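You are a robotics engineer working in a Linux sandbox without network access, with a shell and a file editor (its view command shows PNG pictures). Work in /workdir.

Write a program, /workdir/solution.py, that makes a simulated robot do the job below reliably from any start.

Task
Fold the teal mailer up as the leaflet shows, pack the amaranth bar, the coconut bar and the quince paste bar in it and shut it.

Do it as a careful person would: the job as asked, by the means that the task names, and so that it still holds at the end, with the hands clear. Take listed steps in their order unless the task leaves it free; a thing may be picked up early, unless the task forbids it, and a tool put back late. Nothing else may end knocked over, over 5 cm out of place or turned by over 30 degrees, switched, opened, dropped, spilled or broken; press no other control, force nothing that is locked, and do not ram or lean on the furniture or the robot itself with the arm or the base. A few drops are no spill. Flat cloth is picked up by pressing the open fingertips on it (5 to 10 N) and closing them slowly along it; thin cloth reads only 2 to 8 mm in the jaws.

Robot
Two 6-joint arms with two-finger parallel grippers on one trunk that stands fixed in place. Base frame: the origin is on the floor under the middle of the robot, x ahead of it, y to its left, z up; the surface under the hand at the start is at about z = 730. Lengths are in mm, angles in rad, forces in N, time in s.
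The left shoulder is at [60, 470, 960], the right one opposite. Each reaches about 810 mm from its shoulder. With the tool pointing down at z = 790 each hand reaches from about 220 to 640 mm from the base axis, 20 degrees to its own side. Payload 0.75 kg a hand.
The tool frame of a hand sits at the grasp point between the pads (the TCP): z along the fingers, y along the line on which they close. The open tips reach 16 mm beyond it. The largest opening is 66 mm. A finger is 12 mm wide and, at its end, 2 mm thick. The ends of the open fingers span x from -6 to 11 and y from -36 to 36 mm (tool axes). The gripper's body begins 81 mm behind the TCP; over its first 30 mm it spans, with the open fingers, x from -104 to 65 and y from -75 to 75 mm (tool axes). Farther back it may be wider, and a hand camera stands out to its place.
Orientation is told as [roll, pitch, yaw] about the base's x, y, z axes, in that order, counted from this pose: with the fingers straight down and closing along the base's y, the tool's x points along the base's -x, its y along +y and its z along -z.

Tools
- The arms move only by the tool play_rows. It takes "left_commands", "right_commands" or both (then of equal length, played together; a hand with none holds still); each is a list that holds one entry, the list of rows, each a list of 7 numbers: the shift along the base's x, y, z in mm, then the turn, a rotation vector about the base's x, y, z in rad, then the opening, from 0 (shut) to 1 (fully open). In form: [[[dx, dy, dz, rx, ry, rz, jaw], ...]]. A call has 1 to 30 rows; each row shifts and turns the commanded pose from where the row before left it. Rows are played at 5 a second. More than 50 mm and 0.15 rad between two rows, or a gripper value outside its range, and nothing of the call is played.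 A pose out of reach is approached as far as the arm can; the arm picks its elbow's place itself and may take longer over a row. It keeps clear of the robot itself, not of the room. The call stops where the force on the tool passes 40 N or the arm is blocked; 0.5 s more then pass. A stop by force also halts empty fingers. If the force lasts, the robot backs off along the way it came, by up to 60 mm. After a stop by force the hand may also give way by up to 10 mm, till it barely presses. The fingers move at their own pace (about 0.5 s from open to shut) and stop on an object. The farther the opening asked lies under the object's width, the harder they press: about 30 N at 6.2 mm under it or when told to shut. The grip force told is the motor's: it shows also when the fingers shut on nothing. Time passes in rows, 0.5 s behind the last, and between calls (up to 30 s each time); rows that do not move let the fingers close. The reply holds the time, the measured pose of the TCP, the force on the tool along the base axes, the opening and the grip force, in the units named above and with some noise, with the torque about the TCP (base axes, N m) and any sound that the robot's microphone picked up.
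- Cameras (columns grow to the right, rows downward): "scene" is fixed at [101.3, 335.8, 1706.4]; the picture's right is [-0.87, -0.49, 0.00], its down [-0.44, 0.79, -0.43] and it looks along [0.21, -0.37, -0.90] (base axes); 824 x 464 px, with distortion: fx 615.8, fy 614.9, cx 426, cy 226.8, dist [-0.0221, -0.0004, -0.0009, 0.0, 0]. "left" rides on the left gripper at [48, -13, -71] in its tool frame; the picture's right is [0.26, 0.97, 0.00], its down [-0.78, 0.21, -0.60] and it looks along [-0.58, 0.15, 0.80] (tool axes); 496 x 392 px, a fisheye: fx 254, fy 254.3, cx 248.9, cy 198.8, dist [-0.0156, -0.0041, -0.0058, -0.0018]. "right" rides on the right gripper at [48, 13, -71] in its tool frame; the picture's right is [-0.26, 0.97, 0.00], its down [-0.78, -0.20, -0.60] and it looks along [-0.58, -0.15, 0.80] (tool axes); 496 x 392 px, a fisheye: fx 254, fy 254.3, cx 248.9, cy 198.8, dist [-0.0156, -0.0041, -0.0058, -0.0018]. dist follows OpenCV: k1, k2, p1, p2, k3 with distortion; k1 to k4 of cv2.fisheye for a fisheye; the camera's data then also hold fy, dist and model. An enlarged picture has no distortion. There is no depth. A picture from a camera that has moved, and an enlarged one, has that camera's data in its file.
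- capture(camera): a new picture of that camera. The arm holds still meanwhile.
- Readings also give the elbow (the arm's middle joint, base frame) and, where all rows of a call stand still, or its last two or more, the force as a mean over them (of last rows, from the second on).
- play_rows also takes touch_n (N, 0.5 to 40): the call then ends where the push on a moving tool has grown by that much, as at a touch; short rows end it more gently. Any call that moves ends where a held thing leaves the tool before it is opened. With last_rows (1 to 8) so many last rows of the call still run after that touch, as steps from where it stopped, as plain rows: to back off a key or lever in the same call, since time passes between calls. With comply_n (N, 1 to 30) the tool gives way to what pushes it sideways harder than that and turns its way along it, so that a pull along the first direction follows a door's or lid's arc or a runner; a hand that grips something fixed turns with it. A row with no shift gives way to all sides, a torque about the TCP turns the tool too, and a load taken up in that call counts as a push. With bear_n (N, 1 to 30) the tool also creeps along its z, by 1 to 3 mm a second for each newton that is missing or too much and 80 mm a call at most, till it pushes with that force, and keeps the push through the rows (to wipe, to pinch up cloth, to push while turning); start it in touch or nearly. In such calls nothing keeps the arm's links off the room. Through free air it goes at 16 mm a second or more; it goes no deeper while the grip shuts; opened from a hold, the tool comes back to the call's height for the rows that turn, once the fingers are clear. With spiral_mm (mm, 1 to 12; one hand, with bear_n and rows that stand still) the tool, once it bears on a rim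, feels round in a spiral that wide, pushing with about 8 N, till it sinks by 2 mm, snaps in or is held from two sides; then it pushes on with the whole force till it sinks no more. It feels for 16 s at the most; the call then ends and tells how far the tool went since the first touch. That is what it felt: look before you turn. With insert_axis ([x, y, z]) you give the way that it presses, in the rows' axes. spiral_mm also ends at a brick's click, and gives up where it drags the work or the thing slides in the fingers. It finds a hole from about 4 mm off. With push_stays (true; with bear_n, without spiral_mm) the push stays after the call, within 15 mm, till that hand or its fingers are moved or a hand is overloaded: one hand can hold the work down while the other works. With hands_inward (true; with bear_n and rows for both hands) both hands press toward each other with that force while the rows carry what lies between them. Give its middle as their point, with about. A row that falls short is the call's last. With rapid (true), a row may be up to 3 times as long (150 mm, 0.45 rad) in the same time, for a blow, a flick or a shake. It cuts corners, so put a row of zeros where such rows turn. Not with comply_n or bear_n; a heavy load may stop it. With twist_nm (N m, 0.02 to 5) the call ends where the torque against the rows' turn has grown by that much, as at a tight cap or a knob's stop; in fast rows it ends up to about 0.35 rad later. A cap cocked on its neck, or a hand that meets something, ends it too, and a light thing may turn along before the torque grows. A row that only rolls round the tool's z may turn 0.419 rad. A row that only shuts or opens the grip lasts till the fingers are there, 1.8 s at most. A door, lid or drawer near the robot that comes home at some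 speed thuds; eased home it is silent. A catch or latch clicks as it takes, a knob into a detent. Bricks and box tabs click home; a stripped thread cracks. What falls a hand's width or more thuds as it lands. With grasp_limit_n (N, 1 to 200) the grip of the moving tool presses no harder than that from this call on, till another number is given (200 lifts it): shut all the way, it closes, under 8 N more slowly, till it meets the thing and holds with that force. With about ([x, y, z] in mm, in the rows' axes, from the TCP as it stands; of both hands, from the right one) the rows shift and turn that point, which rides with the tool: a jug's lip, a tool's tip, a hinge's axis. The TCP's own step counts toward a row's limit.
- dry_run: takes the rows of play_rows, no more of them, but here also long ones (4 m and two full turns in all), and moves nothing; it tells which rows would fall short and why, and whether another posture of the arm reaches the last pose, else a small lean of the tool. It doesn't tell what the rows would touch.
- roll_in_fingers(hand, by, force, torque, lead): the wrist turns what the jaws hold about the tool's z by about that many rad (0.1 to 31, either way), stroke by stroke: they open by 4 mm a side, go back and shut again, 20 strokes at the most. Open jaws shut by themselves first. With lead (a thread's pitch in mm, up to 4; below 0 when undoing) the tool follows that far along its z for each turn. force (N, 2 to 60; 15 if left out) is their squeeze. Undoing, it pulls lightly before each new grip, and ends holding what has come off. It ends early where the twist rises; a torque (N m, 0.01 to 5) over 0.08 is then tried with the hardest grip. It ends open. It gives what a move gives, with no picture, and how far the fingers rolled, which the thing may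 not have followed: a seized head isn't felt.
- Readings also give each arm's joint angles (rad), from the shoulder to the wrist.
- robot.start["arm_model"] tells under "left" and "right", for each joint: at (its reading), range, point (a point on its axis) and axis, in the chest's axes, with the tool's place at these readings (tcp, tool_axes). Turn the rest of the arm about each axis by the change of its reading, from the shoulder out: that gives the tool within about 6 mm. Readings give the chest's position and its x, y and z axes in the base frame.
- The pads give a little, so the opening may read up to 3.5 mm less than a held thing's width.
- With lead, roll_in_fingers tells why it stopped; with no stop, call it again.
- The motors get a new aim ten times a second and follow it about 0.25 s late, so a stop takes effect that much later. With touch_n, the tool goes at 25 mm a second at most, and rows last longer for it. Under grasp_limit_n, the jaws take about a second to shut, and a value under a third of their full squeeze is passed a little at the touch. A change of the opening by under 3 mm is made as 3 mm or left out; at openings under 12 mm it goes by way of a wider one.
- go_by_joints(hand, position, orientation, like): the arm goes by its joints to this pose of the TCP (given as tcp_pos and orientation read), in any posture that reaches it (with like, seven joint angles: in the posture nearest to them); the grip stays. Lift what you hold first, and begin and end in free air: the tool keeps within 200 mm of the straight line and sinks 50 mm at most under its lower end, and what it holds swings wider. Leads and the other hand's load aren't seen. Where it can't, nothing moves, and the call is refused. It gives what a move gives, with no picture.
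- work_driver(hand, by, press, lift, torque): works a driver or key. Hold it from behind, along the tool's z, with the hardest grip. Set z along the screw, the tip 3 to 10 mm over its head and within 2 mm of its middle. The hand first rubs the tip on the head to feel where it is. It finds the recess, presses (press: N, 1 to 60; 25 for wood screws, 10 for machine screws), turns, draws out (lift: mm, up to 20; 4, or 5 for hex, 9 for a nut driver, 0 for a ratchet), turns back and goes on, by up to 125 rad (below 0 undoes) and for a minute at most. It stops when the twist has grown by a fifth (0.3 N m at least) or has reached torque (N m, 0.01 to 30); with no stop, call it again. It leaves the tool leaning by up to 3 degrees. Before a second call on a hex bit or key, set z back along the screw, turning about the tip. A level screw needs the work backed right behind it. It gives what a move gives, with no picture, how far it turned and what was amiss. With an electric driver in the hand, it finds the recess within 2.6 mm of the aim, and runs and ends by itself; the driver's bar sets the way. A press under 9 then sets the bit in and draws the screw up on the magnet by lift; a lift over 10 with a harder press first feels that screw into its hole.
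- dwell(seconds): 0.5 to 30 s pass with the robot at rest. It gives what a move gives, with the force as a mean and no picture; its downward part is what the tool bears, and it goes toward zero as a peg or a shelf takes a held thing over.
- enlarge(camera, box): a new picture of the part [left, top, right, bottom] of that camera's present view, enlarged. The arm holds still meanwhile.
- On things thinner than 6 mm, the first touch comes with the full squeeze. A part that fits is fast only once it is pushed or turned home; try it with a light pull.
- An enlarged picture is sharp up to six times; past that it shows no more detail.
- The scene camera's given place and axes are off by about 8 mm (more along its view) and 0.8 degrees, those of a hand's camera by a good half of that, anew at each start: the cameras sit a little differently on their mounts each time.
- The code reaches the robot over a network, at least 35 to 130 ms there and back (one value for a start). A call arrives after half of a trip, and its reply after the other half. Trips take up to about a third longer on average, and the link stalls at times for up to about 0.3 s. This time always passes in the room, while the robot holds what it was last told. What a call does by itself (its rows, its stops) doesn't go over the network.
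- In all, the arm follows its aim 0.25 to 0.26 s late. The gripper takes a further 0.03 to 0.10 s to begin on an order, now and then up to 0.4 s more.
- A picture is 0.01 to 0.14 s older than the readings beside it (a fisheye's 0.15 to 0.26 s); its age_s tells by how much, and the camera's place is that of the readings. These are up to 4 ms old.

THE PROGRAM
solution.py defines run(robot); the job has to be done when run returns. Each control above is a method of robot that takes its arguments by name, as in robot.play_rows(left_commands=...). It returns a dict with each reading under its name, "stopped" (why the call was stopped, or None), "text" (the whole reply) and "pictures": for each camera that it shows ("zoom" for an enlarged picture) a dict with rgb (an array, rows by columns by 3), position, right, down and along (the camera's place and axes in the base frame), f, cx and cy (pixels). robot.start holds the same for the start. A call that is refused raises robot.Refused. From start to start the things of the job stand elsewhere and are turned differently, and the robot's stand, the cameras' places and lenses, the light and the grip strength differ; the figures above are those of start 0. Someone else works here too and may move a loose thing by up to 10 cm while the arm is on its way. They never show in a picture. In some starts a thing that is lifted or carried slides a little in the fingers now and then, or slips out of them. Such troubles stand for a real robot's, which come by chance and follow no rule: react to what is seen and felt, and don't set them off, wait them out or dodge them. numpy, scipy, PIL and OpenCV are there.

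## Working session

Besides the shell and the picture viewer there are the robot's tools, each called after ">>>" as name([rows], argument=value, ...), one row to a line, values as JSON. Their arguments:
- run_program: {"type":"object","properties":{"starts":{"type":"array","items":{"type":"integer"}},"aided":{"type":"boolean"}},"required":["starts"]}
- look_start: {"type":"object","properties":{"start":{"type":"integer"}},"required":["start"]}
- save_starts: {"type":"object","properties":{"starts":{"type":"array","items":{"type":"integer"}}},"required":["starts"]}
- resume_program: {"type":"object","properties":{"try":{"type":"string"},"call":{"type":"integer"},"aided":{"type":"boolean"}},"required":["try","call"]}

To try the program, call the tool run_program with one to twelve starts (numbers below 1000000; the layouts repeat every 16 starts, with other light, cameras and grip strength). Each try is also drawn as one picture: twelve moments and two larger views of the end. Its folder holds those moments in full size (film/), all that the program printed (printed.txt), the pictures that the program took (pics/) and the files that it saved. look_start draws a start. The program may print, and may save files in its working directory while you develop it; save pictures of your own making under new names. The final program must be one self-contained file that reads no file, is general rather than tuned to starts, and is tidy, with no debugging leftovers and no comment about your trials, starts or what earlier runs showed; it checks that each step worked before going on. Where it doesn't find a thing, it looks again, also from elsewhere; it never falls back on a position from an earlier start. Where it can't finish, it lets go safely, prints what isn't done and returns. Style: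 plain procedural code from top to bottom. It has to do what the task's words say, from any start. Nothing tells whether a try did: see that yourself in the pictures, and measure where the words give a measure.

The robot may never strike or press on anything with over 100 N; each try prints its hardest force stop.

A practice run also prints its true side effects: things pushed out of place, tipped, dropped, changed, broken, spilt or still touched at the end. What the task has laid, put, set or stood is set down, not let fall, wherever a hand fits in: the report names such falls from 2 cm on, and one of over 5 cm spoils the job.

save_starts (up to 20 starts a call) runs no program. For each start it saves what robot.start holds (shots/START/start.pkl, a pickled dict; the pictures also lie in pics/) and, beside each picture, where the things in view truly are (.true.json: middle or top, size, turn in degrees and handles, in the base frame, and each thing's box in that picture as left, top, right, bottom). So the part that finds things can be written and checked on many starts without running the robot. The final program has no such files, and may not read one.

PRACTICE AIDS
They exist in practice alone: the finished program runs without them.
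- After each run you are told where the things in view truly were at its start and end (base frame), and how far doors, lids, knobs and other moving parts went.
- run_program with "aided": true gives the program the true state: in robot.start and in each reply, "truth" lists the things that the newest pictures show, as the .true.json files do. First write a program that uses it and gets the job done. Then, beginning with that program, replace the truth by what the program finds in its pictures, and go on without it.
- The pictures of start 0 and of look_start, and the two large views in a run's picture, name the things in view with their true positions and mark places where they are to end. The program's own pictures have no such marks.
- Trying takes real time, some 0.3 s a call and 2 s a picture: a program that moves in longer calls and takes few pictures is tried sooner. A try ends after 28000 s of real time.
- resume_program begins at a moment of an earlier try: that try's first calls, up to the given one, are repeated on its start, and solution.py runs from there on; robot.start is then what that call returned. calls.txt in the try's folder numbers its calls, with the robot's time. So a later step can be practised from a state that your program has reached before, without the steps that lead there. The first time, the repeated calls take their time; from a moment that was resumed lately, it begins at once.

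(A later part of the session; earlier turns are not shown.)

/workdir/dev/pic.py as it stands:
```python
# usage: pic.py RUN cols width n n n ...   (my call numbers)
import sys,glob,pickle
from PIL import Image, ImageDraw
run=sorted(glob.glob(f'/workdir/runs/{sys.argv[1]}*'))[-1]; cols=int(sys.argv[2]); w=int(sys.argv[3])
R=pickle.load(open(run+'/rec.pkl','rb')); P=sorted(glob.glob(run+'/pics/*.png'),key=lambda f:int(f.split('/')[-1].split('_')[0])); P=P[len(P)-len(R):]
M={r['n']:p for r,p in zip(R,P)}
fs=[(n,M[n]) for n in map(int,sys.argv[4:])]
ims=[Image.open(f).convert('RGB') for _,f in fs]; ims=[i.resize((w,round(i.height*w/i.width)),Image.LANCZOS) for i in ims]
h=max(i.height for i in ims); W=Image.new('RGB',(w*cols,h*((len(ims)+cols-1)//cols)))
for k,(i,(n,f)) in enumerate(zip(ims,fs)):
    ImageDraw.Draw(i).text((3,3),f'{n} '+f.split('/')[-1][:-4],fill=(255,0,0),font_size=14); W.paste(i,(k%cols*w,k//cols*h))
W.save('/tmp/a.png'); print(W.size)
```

```bash
cd /workdir; for r in 071 072 073 074; do for d in runs/${r}_start*; do echo "$d: $(sed -n '/STEP 22/,$p' $d/log.txt | grep -m1 ' holding' | cut -c1-130) || $(sed -n '/STEP 22/,$p' $d/log.txt | grep -E -m1 'END|AMISS' | cut -c1-100)"; done; done
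```

```text
runs/071_start105:  || 
runs/071_start156:  || END [579 t=1175] (378,-28,-89,t0) back=91 Linner=95 RBear=90 Router=90 LBear=90 front=89 Ltop=84 Lwi
runs/071_start82:  || END [644 t=1256] (376,-35,-89,t0) back=91 front=89 Louter=90 LBear=90 Router=90 LFear=89 RBear=90 Lt
runs/071_start83:  || END [569 t=1158] (379,-33,-89,t0) Router=90 RBear=90 back=91 Rtop=83 RFear=89 front=89 Rinner=97 Rwi
runs/071_start84:  || END [622 t=1251] (376,-38,-90,t0) front=89 Linner=98 back=91 Router=90 RFear=89 Ltop=81 Louter=90 LF
runs/071_start86:  || END [663 t=1334] (382,-34,-90,t0) front=89 LFear=89 Louter=90 RFear=89 back=91 Router=90 Ltop=84 LBe
runs/071_start88:  || 
runs/071_start90:  || 
runs/071_start91:  || [605 t=1201] AMISS shut the lid | the right camera does not see the mailer as it should lie | at ['s
runs/071_start93:  || END [638 t=1250] (371,-28,-89,t0) back=91 Router=90 front=89 RBear=90 RFear=89 Rtop=82 Louter=90 LBe
runs/071_start94:  || END [624 t=1231] (371,-32,-88,t0) RFear=89 front=89 Router=90 Rtop=84 Rinner=95 RBear=90 back=91 LFe
runs/071_start95:  || END [605 t=1164] (375,-34,-88,t0) back=91 lid=91 RBear=90 LBear=90 Router=90 Rwing=97 Louter=90 Lwin
runs/072_start100:  || 
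runs/072_start103:  || END [610 t=1205] (375,-39,-90,t0) Router=90 RBear=90 back=91 Rtop=81 RFear=89 front=89 Rinner=98 Rwi
runs/072_start105:  || END [723 t=1398] (376,-34,-90,t0) back=91 Router=90 RBear=90 Rtop=83 front=89 RFear=89 Rinner=96 lid
runs/072_start106:  || END [644 t=1252] (372,-34,-89,t0) RBear=90 back=91 Rwing=96 lid=91 Router=90 Rtop=81 Rinner=98 tuck=
runs/072_start110:  || END [680 t=1291] (370,-26,-89,t0) RFear=89 Router=90 Rtop=82 Rinner=97 front=89 RBear=90 LFear=89 ba
runs/072_start86:  || END [574 t=1130] (377,-36,-89,t0) front=89 LFear=89 Louter=90 RFear=89 back=91 Router=90 Ltop=85 LBe
runs/072_start88:  || 
runs/072_start90:  || END [662 t=1297] (367,-29,-88,t0) RBear=90 Rwing=99 back=91 lid=91 Router=90 Rtop=83 tuck=88 Rinner=
runs/072_start91:  || END [607 t=1218] (382,-32,-90,t0) Linner=97 LFear=89 Ltop=83 Louter=90 Router=90 Rtop=81 RBear=90 RF
runs/072_start96:  || END [648 t=1285] (381,-24,-89,t0) back=91 RBear=89 Router=90 lid=91 Rwing=95 Rtop=87 LBear=90 front=
runs/072_start97:  || [631 t=1218] AMISS shut the lid | the right camera does not see the mailer as it should lie | at ['s
runs/072_start99:  || END [588 t=1135] (375,-33,-88,t0) Router=90 RBear=90 Rtop=80 back=91 RFear=90 front=89 Rinner=99 Lin
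runs/073_start100:  || END [619 t=1225] (342,301,-90,t77) Linner=101 Ltop=79 LBear=90 Louter=90 Lwing=96 front=89 LFear=89 
runs/073_start16:  || END [609 t=1180] (385,-29,-89,t0) back=91 RBear=90 Router=90 lid=91 Rwing=94 Rtop=83 LBear=90 front=
runs/073_start23:  || END [611 t=1186] (346,294,-93,t76) Lwing=95 back=91 front=89 Louter=90 LBear=90 Router=90 LFear=89 R
runs/073_start24:  || END [668 t=1306] (377,-33,-90,t0) front=89 back=91 Louter=90 Router=90 LFear=89 RFear=89 LBear=90 RB
runs/073_start27:  || END [638 t=1218] (384,-30,-89,t0) LFear=89 RFear=89 Router=90 front=89 Linner=97 Ltop=82 Rtop=81 Lou
runs/073_start29:  || END [728 t=1418] (374,-29,-88,t0) Linner=93 LFear=89 front=89 RFear=89 Ltop=86 Router=90 Rtop=84 Lou
runs/073_start32:  || END [614 t=1186] (340,306,-93,t76) back=91 LBear=90 lid=91 RBear=89 Louter=90 Router=90 front=89 Lwi
runs/073_start34:  || END [637 t=1213] (374,-32,-89,t0) back=91 front=89 Louter=90 Router=90 LBear=90 LFear=89 Lwing=92 RB
runs/073_start64:  || END [630 t=1232] (344,307,-91,t75) back=91 Linner=99 LBear=90 Ltop=80 lid=91 RBear=89 Louter=90 Rout
runs/073_start8:  || END [792 t=1575] (375,-33,-89,t0) back=91 RBear=90 LBear=89 lid=91 Router=90 Louter=90 front=89 Rwin
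runs/073_start88:  || 
runs/073_start97:  || END [639 t=1252] (383,-37,-88,t0) front=89 Router=90 RFear=89 back=91 Rtop=81 RBear=90 Rinner=98 Lou
runs/074_start100: [591 t=1154]   holding Linner=92 Ltop=88 (377,-34,-89,t0) tip [-81  10  60] miss [-1  0 -1] F [ 4  5 20] w 0.0 || [632 t=1237] AMISS shut the lid | the left camera does not see the mailer as it should lie | at ['sh
runs/074_start23: [569 t=1101]   holding Ltop=84 (373,-44,-91,t0) tip [-81  10  61] miss [-1  0  0] F [ 1 -1 18] w 0.0 || END [611 t=1189] (373,-44,-91,t0) Lwing=96 back=91 front=89 Louter=90 LBear=90 Router=90 LFear=89 RB
runs/074_start35: [576 t=1131]   holding Linner=93 Ltop=87 (382,-37,-90,t0) tip [-80  10  61] miss [0 0 0] F [ 2  3 18] w 0.0 || [617 t=1215] AMISS shut the lid | the left camera does not see the mailer as it should lie | at ['sh
runs/074_start36: [607 t=1161]   holding Ltop=89 Linner=91 (377,-38,-89,t0) tip [-80  11  61] miss [0 1 0] F [ 2  4 19] w 0.0 || [648 t=1243] AMISS shut the lid | the left camera does not see the mailer as it should lie | at ['sh
runs/074_start37: [577 t=1115]   holding Linner=94 Ltop=86 (375,-38,-89,t0) tip [-80  10  61] miss [0 0 0] F [ 4  6 19] w 0.0 || [618 t=1198] AMISS shut the lid | the left camera does not see the mailer as it should lie | at ['sh
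runs/074_start39: [593 t=1116]   holding Ltop=87 Linner=92 (381,-38,-91,t0) tip [-80  10  61] miss [0 0 0] F [ 3  5 20] w 0.0 || [634 t=1199] AMISS shut the lid | the left camera does not see the mailer as it should lie | at ['sh
runs/074_start41: [737 t=1381]   holding Ltop=85 Linner=94 (378,-38,-90,t0) tip [-80  12  60] miss [ 0  2 -1] F [ 2  2 17] w 0.0 || [778 t=1465] AMISS shut the lid | the left camera does not see the mailer as it should lie | at ['sh
runs/074_start43:  || 
runs/074_start45: [770 t=1468]   holding Linner=92 Ltop=87 (371,-33,-90,t0) tip [-81  11  60] miss [-1  1 -1] F [ 2  2 20] w 0.0 || [811 t=1553] AMISS shut the lid | the left camera does not see the mailer as it should lie | at ['sh
runs/074_start46: [629 t=1205]   holding Linner=94 Ltop=86 (371,-29,-90,t0) tip [-81  10  62] miss [-1  0  1] F [ 3  5 17] w 0.0 || [670 t=1288] AMISS shut the lid | the left camera does not see the mailer as it should lie | at ['sh
runs/074_start64: [608 t=1214]   holding Linner=93 Ltop=86 (389,-27,-88,t0) tip [-80  10  61] miss [0 0 0] F [ 1  3 24] w 0.0 || [649 t=1300] AMISS shut the lid | the left camera does not see the mailer as it should lie | at ['sh
runs/074_start8: [658 t=1301]   holding Ltop=90 Linner=90 (375,-34,-89,t0) tip [-80  10  61] miss [0 0 0] F [ 3  5 18] w 0.0 || [699 t=1385] AMISS shut the lid | the left camera does not see the mailer as it should lie | at ['sh
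```

```bash
cd /workdir; python3 dev/pic.py 074_start64 3 660 608 646 649; ls runs/074_start64/film
```

```text
(1980, 522)
00_0s.png
01_47s.png
02_101s.png
03_137s.png
04_217s.png
05_338s.png
06_516s.png
07_705s.png
08_868s.png
09_1017s.png
10_1255s.png
11_1384s.png
```

View /tmp/a.png

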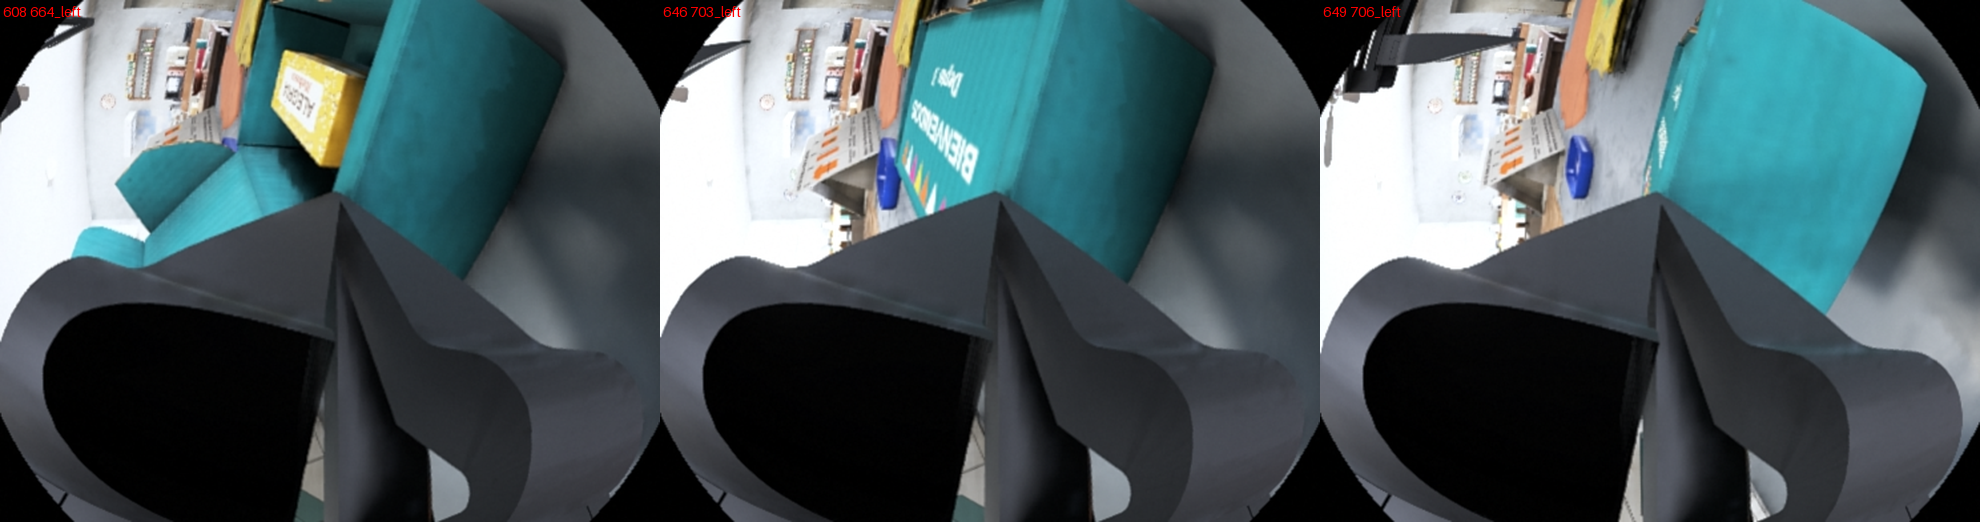

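```bash
cd /workdir; cat dev/g2.py; grep CHECKPOINT runs/074_start64/log.txt | tail -2; cat dev/dry.py; cat src/d_track.py
```

```text
MAXAMISS = 3
def body(robot):
    resume(robot, f'068_start{START}/s22'); world.last_taken = None
    steps(22)
CHECKPOINT s21 after call 572 clock 1161.7
CHECKPOINT s22 after call 601 clock 1203.2
# offline walk through solution.py: reach, joint ranges and clearances (panels as in box.angles)
import os,sys,io,re
_d='/tmp/dry_start'+os.environ.get('S','15'); os.makedirs(_d,exist_ok=True); os.chdir(_d)
exec(open('/workdir/solution.py').read())
_s=open('/workdir/dev/pl.py').read(); _g={'np':np,'SIDE':SIDE}
exec(_s[_s.index('def boxes'):_s.index('def _pp')],_g); exec(_s[_s.index('def hand_pts'):_s.index('def tcp')],_g)
_s=open('/workdir/dev/pl2.py').read(); _g.update(PANELS=PANELS,inside=inside,panel_frames=panel_frames); exec(_s[_s.index('def _pp():'):_s.index('def T(')],_g)
ROWS=[]; _row=row_to
def row_to(hand,joints,jaw,push):
    ROWS.append((hand,joints,jaw)); return _row(hand,joints,jaw,push)
def read_joints(h): return arms[h].joints
def read_pose(h): return forward(h,arms[h].joints)
def learn_leads(h): pass
def resync(h): pass
def play(rows,**o):
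    P,L=_g['cloud'](box.angles); P=P@box.turn.T+box.centre
    for h in rows:
        R=[r for r in ROWS if r[0]==h]; b=f=(99,''); hh=fl=pl=99
        for _,q,jaw in R:
            tip,T=tip_pose(h,q); p=tip-T@TIP; Q=(P-p)@T; d=_g['body_d'](h,Q)-1.5; i,j=np.unravel_index(d.argmin(),d.shape)
            b=min(b,(round(d.min()),_g['BN'][j]+'/'+_g['NAMES'][L[i]])); d=np.minimum(_g['fing_d'](Q,jaw*66,1),_g['fing_d'](Q,jaw*66,-1))-1.5
            f=min(f,(round(d.min()),_g['NAMES'][L[d.argmin()]])); H=_g['hand_pts'](h,jaw*66)@T.T+p; fl=min(fl,round(H[:-48,2].min()-730)); pl=min(pl,round(np.maximum(H[:,0]-182,H[:,2]-836).min()))
            o2=OTHER[h]; t2,T2=tip_pose(o2,arms[o2].joints); Q=(H-(t2-T2@TIP))@T2; w=arms[o2].jaw*66
            hh=min(hh,round(min(_g['body_d'](o2,Q).min(),_g['fing_d'](Q,w,1).min(),_g['fing_d'](Q,w,-1).min())))
        if not R: continue
        q=np.array([r[1] for r in R]); S=traceback.extract_stack(); who=f'L{S[1].lineno} '+'>'.join(fr.name for fr in S[2:-1] if fr.name not in('travel_both','<listcomp>'))
        OUT.setdefault((CUR,h,who),[]).append((b,f,hh,fl,pl,q[:,4].min(),q[:,1].max(),np.abs(q[:,[3,5]]).max()))
    ROWS.clear(); return True
def look(h,choices=()):
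    if choices and "tuck" in choices[0] and "lid" in choices[0]: box.angles.update(lid=90,tuck=90)
def look_into_box(): travel(LEFT, at(-30, -22, 105), tool(LEFT, 18, 0, 0), 1)
def bar_in(*a): return None,0
def seek_bars(n): return {},[]
def saw_bar(*a): pass
def hand_camera(h): pass
_prise=prise
def prise(hand,creases,*a):
    _prise(hand,creases,*a); box.angles[creases[-1]]=13
def wait(s): pass
def note(*a): pass
def sb(*a): pass
def bar_shot(*a): pass
def checkpoint(n): pass
def shot(h,tag,keys=None):
    if tag=='pinch': world.clicks+=1
    if tag=='plunge': box.angles.update({h+' outer':90,h+' top':90,h+' inner':70})
def set_jaw(h,j,**k):
    arms[h].jaw=j
    if h==LEFT and world.holder!=h and j==0: pass
    elif j==0: world.reply[h+'_width']=2.5
def slide_to(p,spots): box.centre=np.array([*p,731.5]); box.turn=about_z(FACING)
def survey(): pass
def holds_bar(): return True
def clear_work_zone(): pass
BARPOSE={'amaranth bar':np.array([480,130,1.5]),'coconut bar':np.array([440,200,0.]),'quince paste bar':np.array([610,130,2.4])}
def find_bars():
    travel(LEFT, np.array([440, 220, 990.]), leaning(0, 0, 90), 1); return {k:v for k,v in BARPOSE.items() if k not in world.packed},None
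def sight_bar(name,pose,turn): travel(LEFT, grip_point(pose, turn, level_of(name)) - 90 * turn[:, 2], turn, 1); return pose,0
def hand_view(h): return None,None
def fit_bar(*a): return None,1
def bar_colour(*a): pass
def stamp(): pass
def command_outright(h,q): arms[h].joints=arms[h].aim=q; arms[h].command=forward(h,q); anchor(h)
def places_out_of_view(h): return []
class Fake: start={'clock':0,'text':'','stopped':None,'left_width':9,'right_width':9,'left_gripper_force':4,'pictures':{'scene':dict(right=[1,0,0],down=[0,1,0],along=[0,0,1],position=[0,0,0])}}; Refused=Exception; capture=lambda *a,**k:0
P0={k:globals()[k] for k in ('TUCK_PLACE','FRONT_PLACE','LID_PLACE','PACK_PLACE')}
OUT={}; _print=builtins.print
def lies_at(p,near,sq): return np.linalg.norm(p[:2]+OFF[:2]-box.centre[:2])<1
def off_place(p): return np.append(p[:2]+OFF[:2]-box.centre[:2],0),p[2]+np.radians(OFF[2])-heading(box.turn)
def slide_to(p,spots): box.centre=np.array([*p[:2]+OFF[:2],731.5]); box.turn=about_z(p[2]+np.radians(OFF[2]))
for OFF in map(np.array,[(0,0,0)]+([] if '-1' in sys.argv else [(10,-8,4),(10,8,-4),(-10,8,4),(-10,-8,-4)])):
    begin(Fake())
    for i,(goal,step,*a) in list(enumerate(STEPS))[2:]:
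        CUR=(i,goal); ROWS.clear()
        try: step(*a)
        except Amiss as e:
            _print('!!',i,goal,OFF,e,[f.name+':'+str(f.lineno) for f in traceback.extract_tb(e.__traceback__)][1:3]); break
only=[int(x) for x in sys.argv[1:] if x.isdigit()]
for (cur,h,who),v in sorted(OUT.items(),key=lambda kv:kv[0][0]):
    b,f=min(x[0] for x in v),min(x[1] for x in v); hh,fl,pl,q5=(min(x[k] for x in v) for k in (2,3,4,5)); q2,q46=(max(x[k] for x in v) for k in (6,7))
    bad=b[0]<8 or hh<12 or pl<8 or fl<20 or q5<.25 or q46>2.75 or (f[0]<5 and any(w in who for w in('travel','lift','stand','draw')))
    if cur[0] in only or (bad and not only): _print(cur[0],h[0],who,'body',b,'fing',f,'hand',hh,'low',fl,'plat',pl,'q2 %.2f q5 %.2f q46 %.1f'%(q2,q5,q46))

# ---------------------------------------------------------------- keeping track of the mailer

TABLE, TABLE_MIDDLE = 730., (400, -100)
GRID_STEP = 4.
GRID = np.stack(np.meshgrid(np.arange(-100, 1000, GRID_STEP), np.arange(-800, 600, GRID_STEP), indexing='ij'), -1)


def from_above(image, picture, camera, height):
    """An image laid out on the level plane at this height, one value per grid cell."""
    points = np.column_stack([GRID.reshape(-1, 2), np.full(GRID[..., 0].size, height)])
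    pixels = project(picture, points, camera)
    pixels[(points - camera[0]) @ camera[1][:, 2] < 20] = -9
    return sample(image, pixels.reshape(GRID.shape))


def search_mailer(picture, camera, turns, radius):
    """The place whose outline covers the teal best, within `radius` of the present one, and how well."""
    teal = from_above(np.where(picture['free'] < 9999, np.nan, picture['teal'][1]), picture, camera, box.centre[2])
    evidence = np.where(np.isnan(teal), 0, np.where(teal > .22, 1, -.5)).astype(np.float32)
    far = np.linalg.norm(GRID - box.centre[:2], axis=2) > radius
    frames, eye, best = panel_frames(box.angles), camera[0] - box.centre, (-np.inf,)
    for change in turns:
        turn, shape = about_z(change) @ box.turn, np.zeros((161, 161), np.uint8)
        for name, panel in PANELS.items():
            corners = (np.pad(panel.outline, ((0, 0), (0, 1))) @ frames[name][0].T + frames[name][1]) @ turn.T
            shadow = corners + (corners - eye) * corners[:, 2:] / (eye[2] - corners[:, 2:])
            cv2.fillPoly(shape, [np.round((shadow[:, 1::-1] / GRID_STEP + 80) * 16).astype(np.int32)], 1, shift=4)
        pattern = 2. * shape - cv2.dilate(shape, np.ones((11, 11), np.uint8))
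        match = np.where(far, -np.inf, cv2.filter2D(evidence, -1, pattern.astype(np.float32), borderType=0))
        cell = np.unravel_index(match.argmax(), match.shape)
        if match[cell] > best[0]:
            best = (match[cell], np.array([*GRID[cell], box.centre[2]]), turn, match[cell] / shape.sum())
    return best[1:]


def in_box_frame(camera):
    return in_box(camera[0]), box.turn.T @ camera[1]


def hiding_parts(viewer=None):
    """The parts of the arms that can be in a camera's way; for a hand's own camera, only its fingers."""
    return [part for hand in SIDE for part in arm_parts(
        hand, *tip_pose(hand), read_joints(hand), world.reply[hand + '_width'])[:4 if hand == viewer else None]]


def scene_view():
    return prepare(world.robot.capture(camera='scene')['pictures']['scene'], world.scene_camera, hiding_parts())


def scene_zoom(points, margin):
    """An enlarged scene picture of these points and `margin` mm around them."""
    picture = world.scene_picture
    height, width = picture['rgb'].shape[:2]
    pixels = project(picture, points, world.scene_camera)
    room = margin * picture['f'] / np.linalg.norm(np.mean(points, 0) - world.scene_camera[0])
    low, high = pixels.min(0) - room, pixels.max(0) + room
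    half = np.array([width, height]) / 2 * np.clip(((high - low) / [width, height]).max(), 1 / 6, .99)
    middle = np.clip((low + high) / 2, half, [width, height] - half)
    area = [float(v) for v in (*(middle - half), *(middle + half))]
    return prepare(world.robot.enlarge(camera='scene', box=area)['pictures']['zoom'], world.scene_camera, hiding_parts())


def spot_mailer(turns, radius, margin):
    """Seek the mailer in the scene picture, the arms out of the way; gives an enlarged picture and the match's quality."""
    travel_both({hand: (arm.waiting_places[0], DOWN, None) for hand, arm in arms.items()})
    box.centre, box.turn, quality = search_mailer(scene_view(), world.scene_camera, np.radians(turns), radius)
    picture = scene_zoom(edge_points(box.angles)[0] @ box.turn.T + box.centre, margin)
    stand_aside()
    return picture, quality


def set_box_by(seen, camera):
    """Put the mailer where a camera, seen at this pose in its frame, says."""
    box.turn = about_z(heading(camera[1] @ seen[1].T))
    box.centre = np.array([*(camera[0] - box.turn @ seen[0])[:2], box.centre[2]])


def doubts(spread=4):
    """How far each crease that has been bent and is not locked may be from the angle that it is thought to have."""
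    return {name: spread for name in PANELS if name in box.angles and name not in box.locked}


def best_choice(picture, camera, angles, choices):
    """The crease angles, as they are or changed by the choice that the picture supports best."""
    return max([{**angles, **choice} for choice in ({}, *choices)], key=lambda angles: support(picture, camera, angles, -.5))


def find_again(radius, turn, creases=()):
    """Find the mailer with the scene camera, if it may be so many mm and degrees off, and these creases at any angle."""
    picture = spot_mailer(np.arange(-turn, turn + 1, 3), radius, 25)[0]
    seen, angles = fit_outline(picture, in_box_frame(world.scene_camera), box.angles, (6, 6, .01, 1e-5, 1e-5, .05), doubts())[:2]
    for name in creases:
        marks = {angle: support(picture, seen, {**angles, name: angle}, 0) - .3 * abs(angle - angles[name])
                 for angle in (angles[name], *range(-50, 111, 5))}
        marks[angles[name]] += 10
        angles[name] = box.angles[name] = max(marks, key=marks.get)
    set_box_by(seen, world.scene_camera)


def hand_view(hand):
    """A picture from the hand's camera at rest, and where that camera is thought to be."""
    time.sleep(.25)
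    picture = world.robot.capture(camera=hand)['pictures'][hand]
    if not hasattr(arms[hand], 'mount'):
        arms[hand].mount = measure_mount(hand, picture)
    hiding = hiding_parts(hand)
    if hand == LEFT and world.carried:
        tip, turn = tip_pose(hand)
        level = about_z(heading(turn))
        hiding.append(tip + np.array([(x, y, z) for x in (-54, 54) for y in (-21, 21) for z in (-8, 15)]) @ level.T)
    return prepare(picture, hand_camera(hand), hiding), hand_camera(hand)


def hand_camera(hand):
    (tip, turn), mount = tip_pose(hand), arms[hand].mount
    return tip + turn @ (mount[0] - TIP), turn @ mount[1]


def tip_by_camera(hand, camera):
    mount = arms[hand].mount
    turn = camera[1] @ mount[1].T
    return camera[0] - turn @ (mount[0] - TIP), turn


def sighting_misses(hand, sightings, errors):
    misses = [errors / ERROR_SPREAD]
    for joints, seen_tip, seen_turn in sightings:
        tip, turn = tip_at(hand, joints, errors)
        misses += [(tip - seen_tip) / 1.5, turn_of(turn @ seen_turn.T) / .008]
    return np.concatenate(misses)


def look(hand, choices=()):
    """Measure with the hand's camera where the mailer lies beside its fingertips, and its crease angles.

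    `choices` lists what some of these angles may be. If the outline fits badly, the mailer and
    then its creases are sought in a wider range. Gives the picture."""
    arms[hand].offset = np.zeros(3)
    picture, camera = hand_view(hand)
    tip, fits = in_box(tip_pose(hand)[0]), []

    def fit(seen, angles):
        return fit_outline(picture, seen, angles, (4, 4, 2, .012, .012, .025), doubts(), pivot=tip)

    for far, loose in ((0, 0), (15, .1), (6, 12)):
        seen, angles = in_box_frame(camera), box.angles
        if far:
            seen, angles = fit_outline(picture, seen, angles, (far, far, 2, .005, .005, far / 200), doubts(loose),
                                       reaches=(26, 20, 14), pivot=tip)[:2]
        if choices:
            angles = best_choice(picture, *fit(seen, angles)[:2], choices)
        fits.append(fit(seen, angles))
        looked(hand, *fits[-1][2:], tip_by_camera(hand, fits[-1][0])[0] - tip, fits[-1][1])  #D
        if fits[-1][3] > .75:
            break
    seen, angles, fitting, share = max(fits, key=lambda fit: fit[2] * fit[3])
    if fitting < 20 or share < .55:
        raise Amiss(f'the {hand} camera does not see the mailer as it should lie')
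    box.angles, box.turn = angles, about_z(heading(camera[1] @ seen[1].T))
    shift = tip_pose(hand)[0] - at(*tip_by_camera(hand, seen)[0])
    box.centre, arms[hand].offset = box.centre + shift * [1, 1, 0], -shift * UP
    return picture


def measure(hand, crease, low, high, step=4):
    box.angles.setdefault(crease, 0)
    look(hand, [{crease: angle} for angle in range(low, high + 1, step)])
    return box.angles[crease]


# ---------------------------------------------------------------- getting ready

def aside(hand, x=350, y=290):
    return np.array([x, y * SIDE[hand] - 30, 960.])


def stand_aside(*hands):
    travel_both({hand: (aside(hand), DOWN, None) for hand in hands or SIDE})


def places_out_of_view(hand):
    """Where a hand can wait for a scene picture, first the places in which its arm hides least of the work."""
    work = np.array([(x, y, TABLE) for x in range(240, 601, 20) for y in range(-260, 161, 20)])

    def hidden_share(tip):
        parts = arm_parts(hand, tip, DOWN, joints_for(hand, tip, DOWN), OPENING)
        free = prepare(dict(world.scene_picture), world.scene_camera, parts)['free']
        return np.mean(sample(free, project(world.scene_picture, work, world.scene_camera)[None]) < 9999)

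    places = [aside(hand), aside(hand, 410, 470), aside(hand, 370, 640), aside(hand, 280, 740)]
    return sorted(places, key=lambda tip: max(hidden_share(tip), .15))


def begin(robot):
    world.robot, world.reply = robot, robot.start
    world.clicks = world.misses = 0
    world.holder = world.carried = world.last_taken = None
    world.set_on, world.packed = {}, []
    world.bar_points = np.zeros((0, 3))
    world.scene_picture = robot.start['pictures']['scene']
    world.scene_camera = told_camera(world.scene_picture)
    box.centre, box.turn, box.angles = np.array([*TABLE_MIDDLE, TABLE + HALF_CARD]), np.eye(3), {}
    box.rolled_over, box.locked = set(), set()
    for hand, arm in arms.items():
        arm.errors, arm.offset = np.zeros(12), np.zeros(3)
        arm.extra_leads = np.zeros((2, 6)) + [0, -.0066, .001, .001, -.001, 0]
        arm.jaw, arm.turn, arm.waiting_places = .95, DOWN, places_out_of_view(hand)
        command_outright(hand, joints_for(hand, aside(hand), DOWN))


def find_blank():
    """Find the flat blank in the scene picture; gives that camera's pose in the blank's frame."""
    box.centre = np.array([*TABLE_MIDDLE, box.centre[2]])
    picture, quality = spot_mailer(np.arange(0, 360, 4), 500, 40)
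    if quality < .35:
        for arm in arms.values():               # for the next look the arms wait elsewhere
            arm.waiting_places.append(arm.waiting_places.pop(0))
        raise Amiss('the flat mailer is not to be seen')
    seen = in_box_frame(world.scene_camera)
    seen = fit_outline(picture, seen, {}, (20, 20, 12, .005, .005, .05), reaches=(20, 14, 9, 6))[0]
    return fit_outline(picture, seen, {}, (20, 20, 12, .012, .012, .05))[0]


def survey():
    """Look at the flat blank from several poses; that gives its place, the arms' errors and the scene camera's."""
    scene_seen, sightings = find_blank(), {hand: [] for hand in SIDE}
    middle = np.array([np.clip(box.centre[0], 330, 380), np.clip(box.centre[1], -110, -40), box.centre[2]])
    for hand, side in SIDE.items():
        for place, lean, spin in (((40, 70, 150), 18, 0), ((10, 20, 100), 35, -55), ((60, 50, 110), 25, 35)):
            travel(hand, middle + np.multiply(place, (1, side, 1)), leaning(lean, 100 * side, 180 + spin * side))
            picture, camera = hand_view(hand)
            centre, turn, _ = search_mailer(picture, camera, np.radians(np.arange(-10, 11, 2.5)), 70)
            seen = (camera[0] - centre) @ turn, turn.T @ camera[1]
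            seen = fit_outline(picture, seen, {}, (15, 15, 12, .06, .06, .06), reaches=(25, 18, 12, 8))[0]
            seen, _, fitting, share = fit_outline(picture, seen, {}, (15, 15, 12, .06, .06, .06))
            if fitting >= 50 and share >= .6:
                sightings[hand].append((read_joints(hand), *tip_by_camera(hand, seen)))
        stand_aside(hand)
        if not sightings[hand]:
            raise Amiss(f'the {hand} camera does not see the mailer')
    before, after = (project(world.scene_picture, EDGE_POINT, seen) for seen in (scene_seen, find_blank()))
    note('survey moved px', np.abs(after - before).max().round(2))  #D
    if np.abs(after - before).max() > 3:
        raise Amiss('the mailer has moved meanwhile')

    def placed(x, hand):
        return [(joints, x[:3] + about_z(x[3]) @ tip, about_z(x[3]) @ turn) for joints, tip, turn in sightings[hand]]

    def misses(x):
        return np.concatenate([[(x[2] - TABLE - HALF_CARD) / 3]] + [
            sighting_misses(hand, placed(x, hand), errors) for hand, errors in zip(SIDE, x[4:].reshape(2, -1))])

    x = least_squares(misses, np.r_[box.centre, heading(box.turn), np.zeros(24)], loss='soft_l1',
                      x_scale=np.r_[5, 5, 5, .02, ERROR_SPREAD, ERROR_SPREAD]).x
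    box.centre, box.turn = x[:3], about_z(x[3])
    world.scene_camera = at(*scene_seen[0]), box.turn @ scene_seen[1]
    for hand, errors in zip(SIDE, x[4:].reshape(2, -1)):
        arms[hand].errors = errors
```

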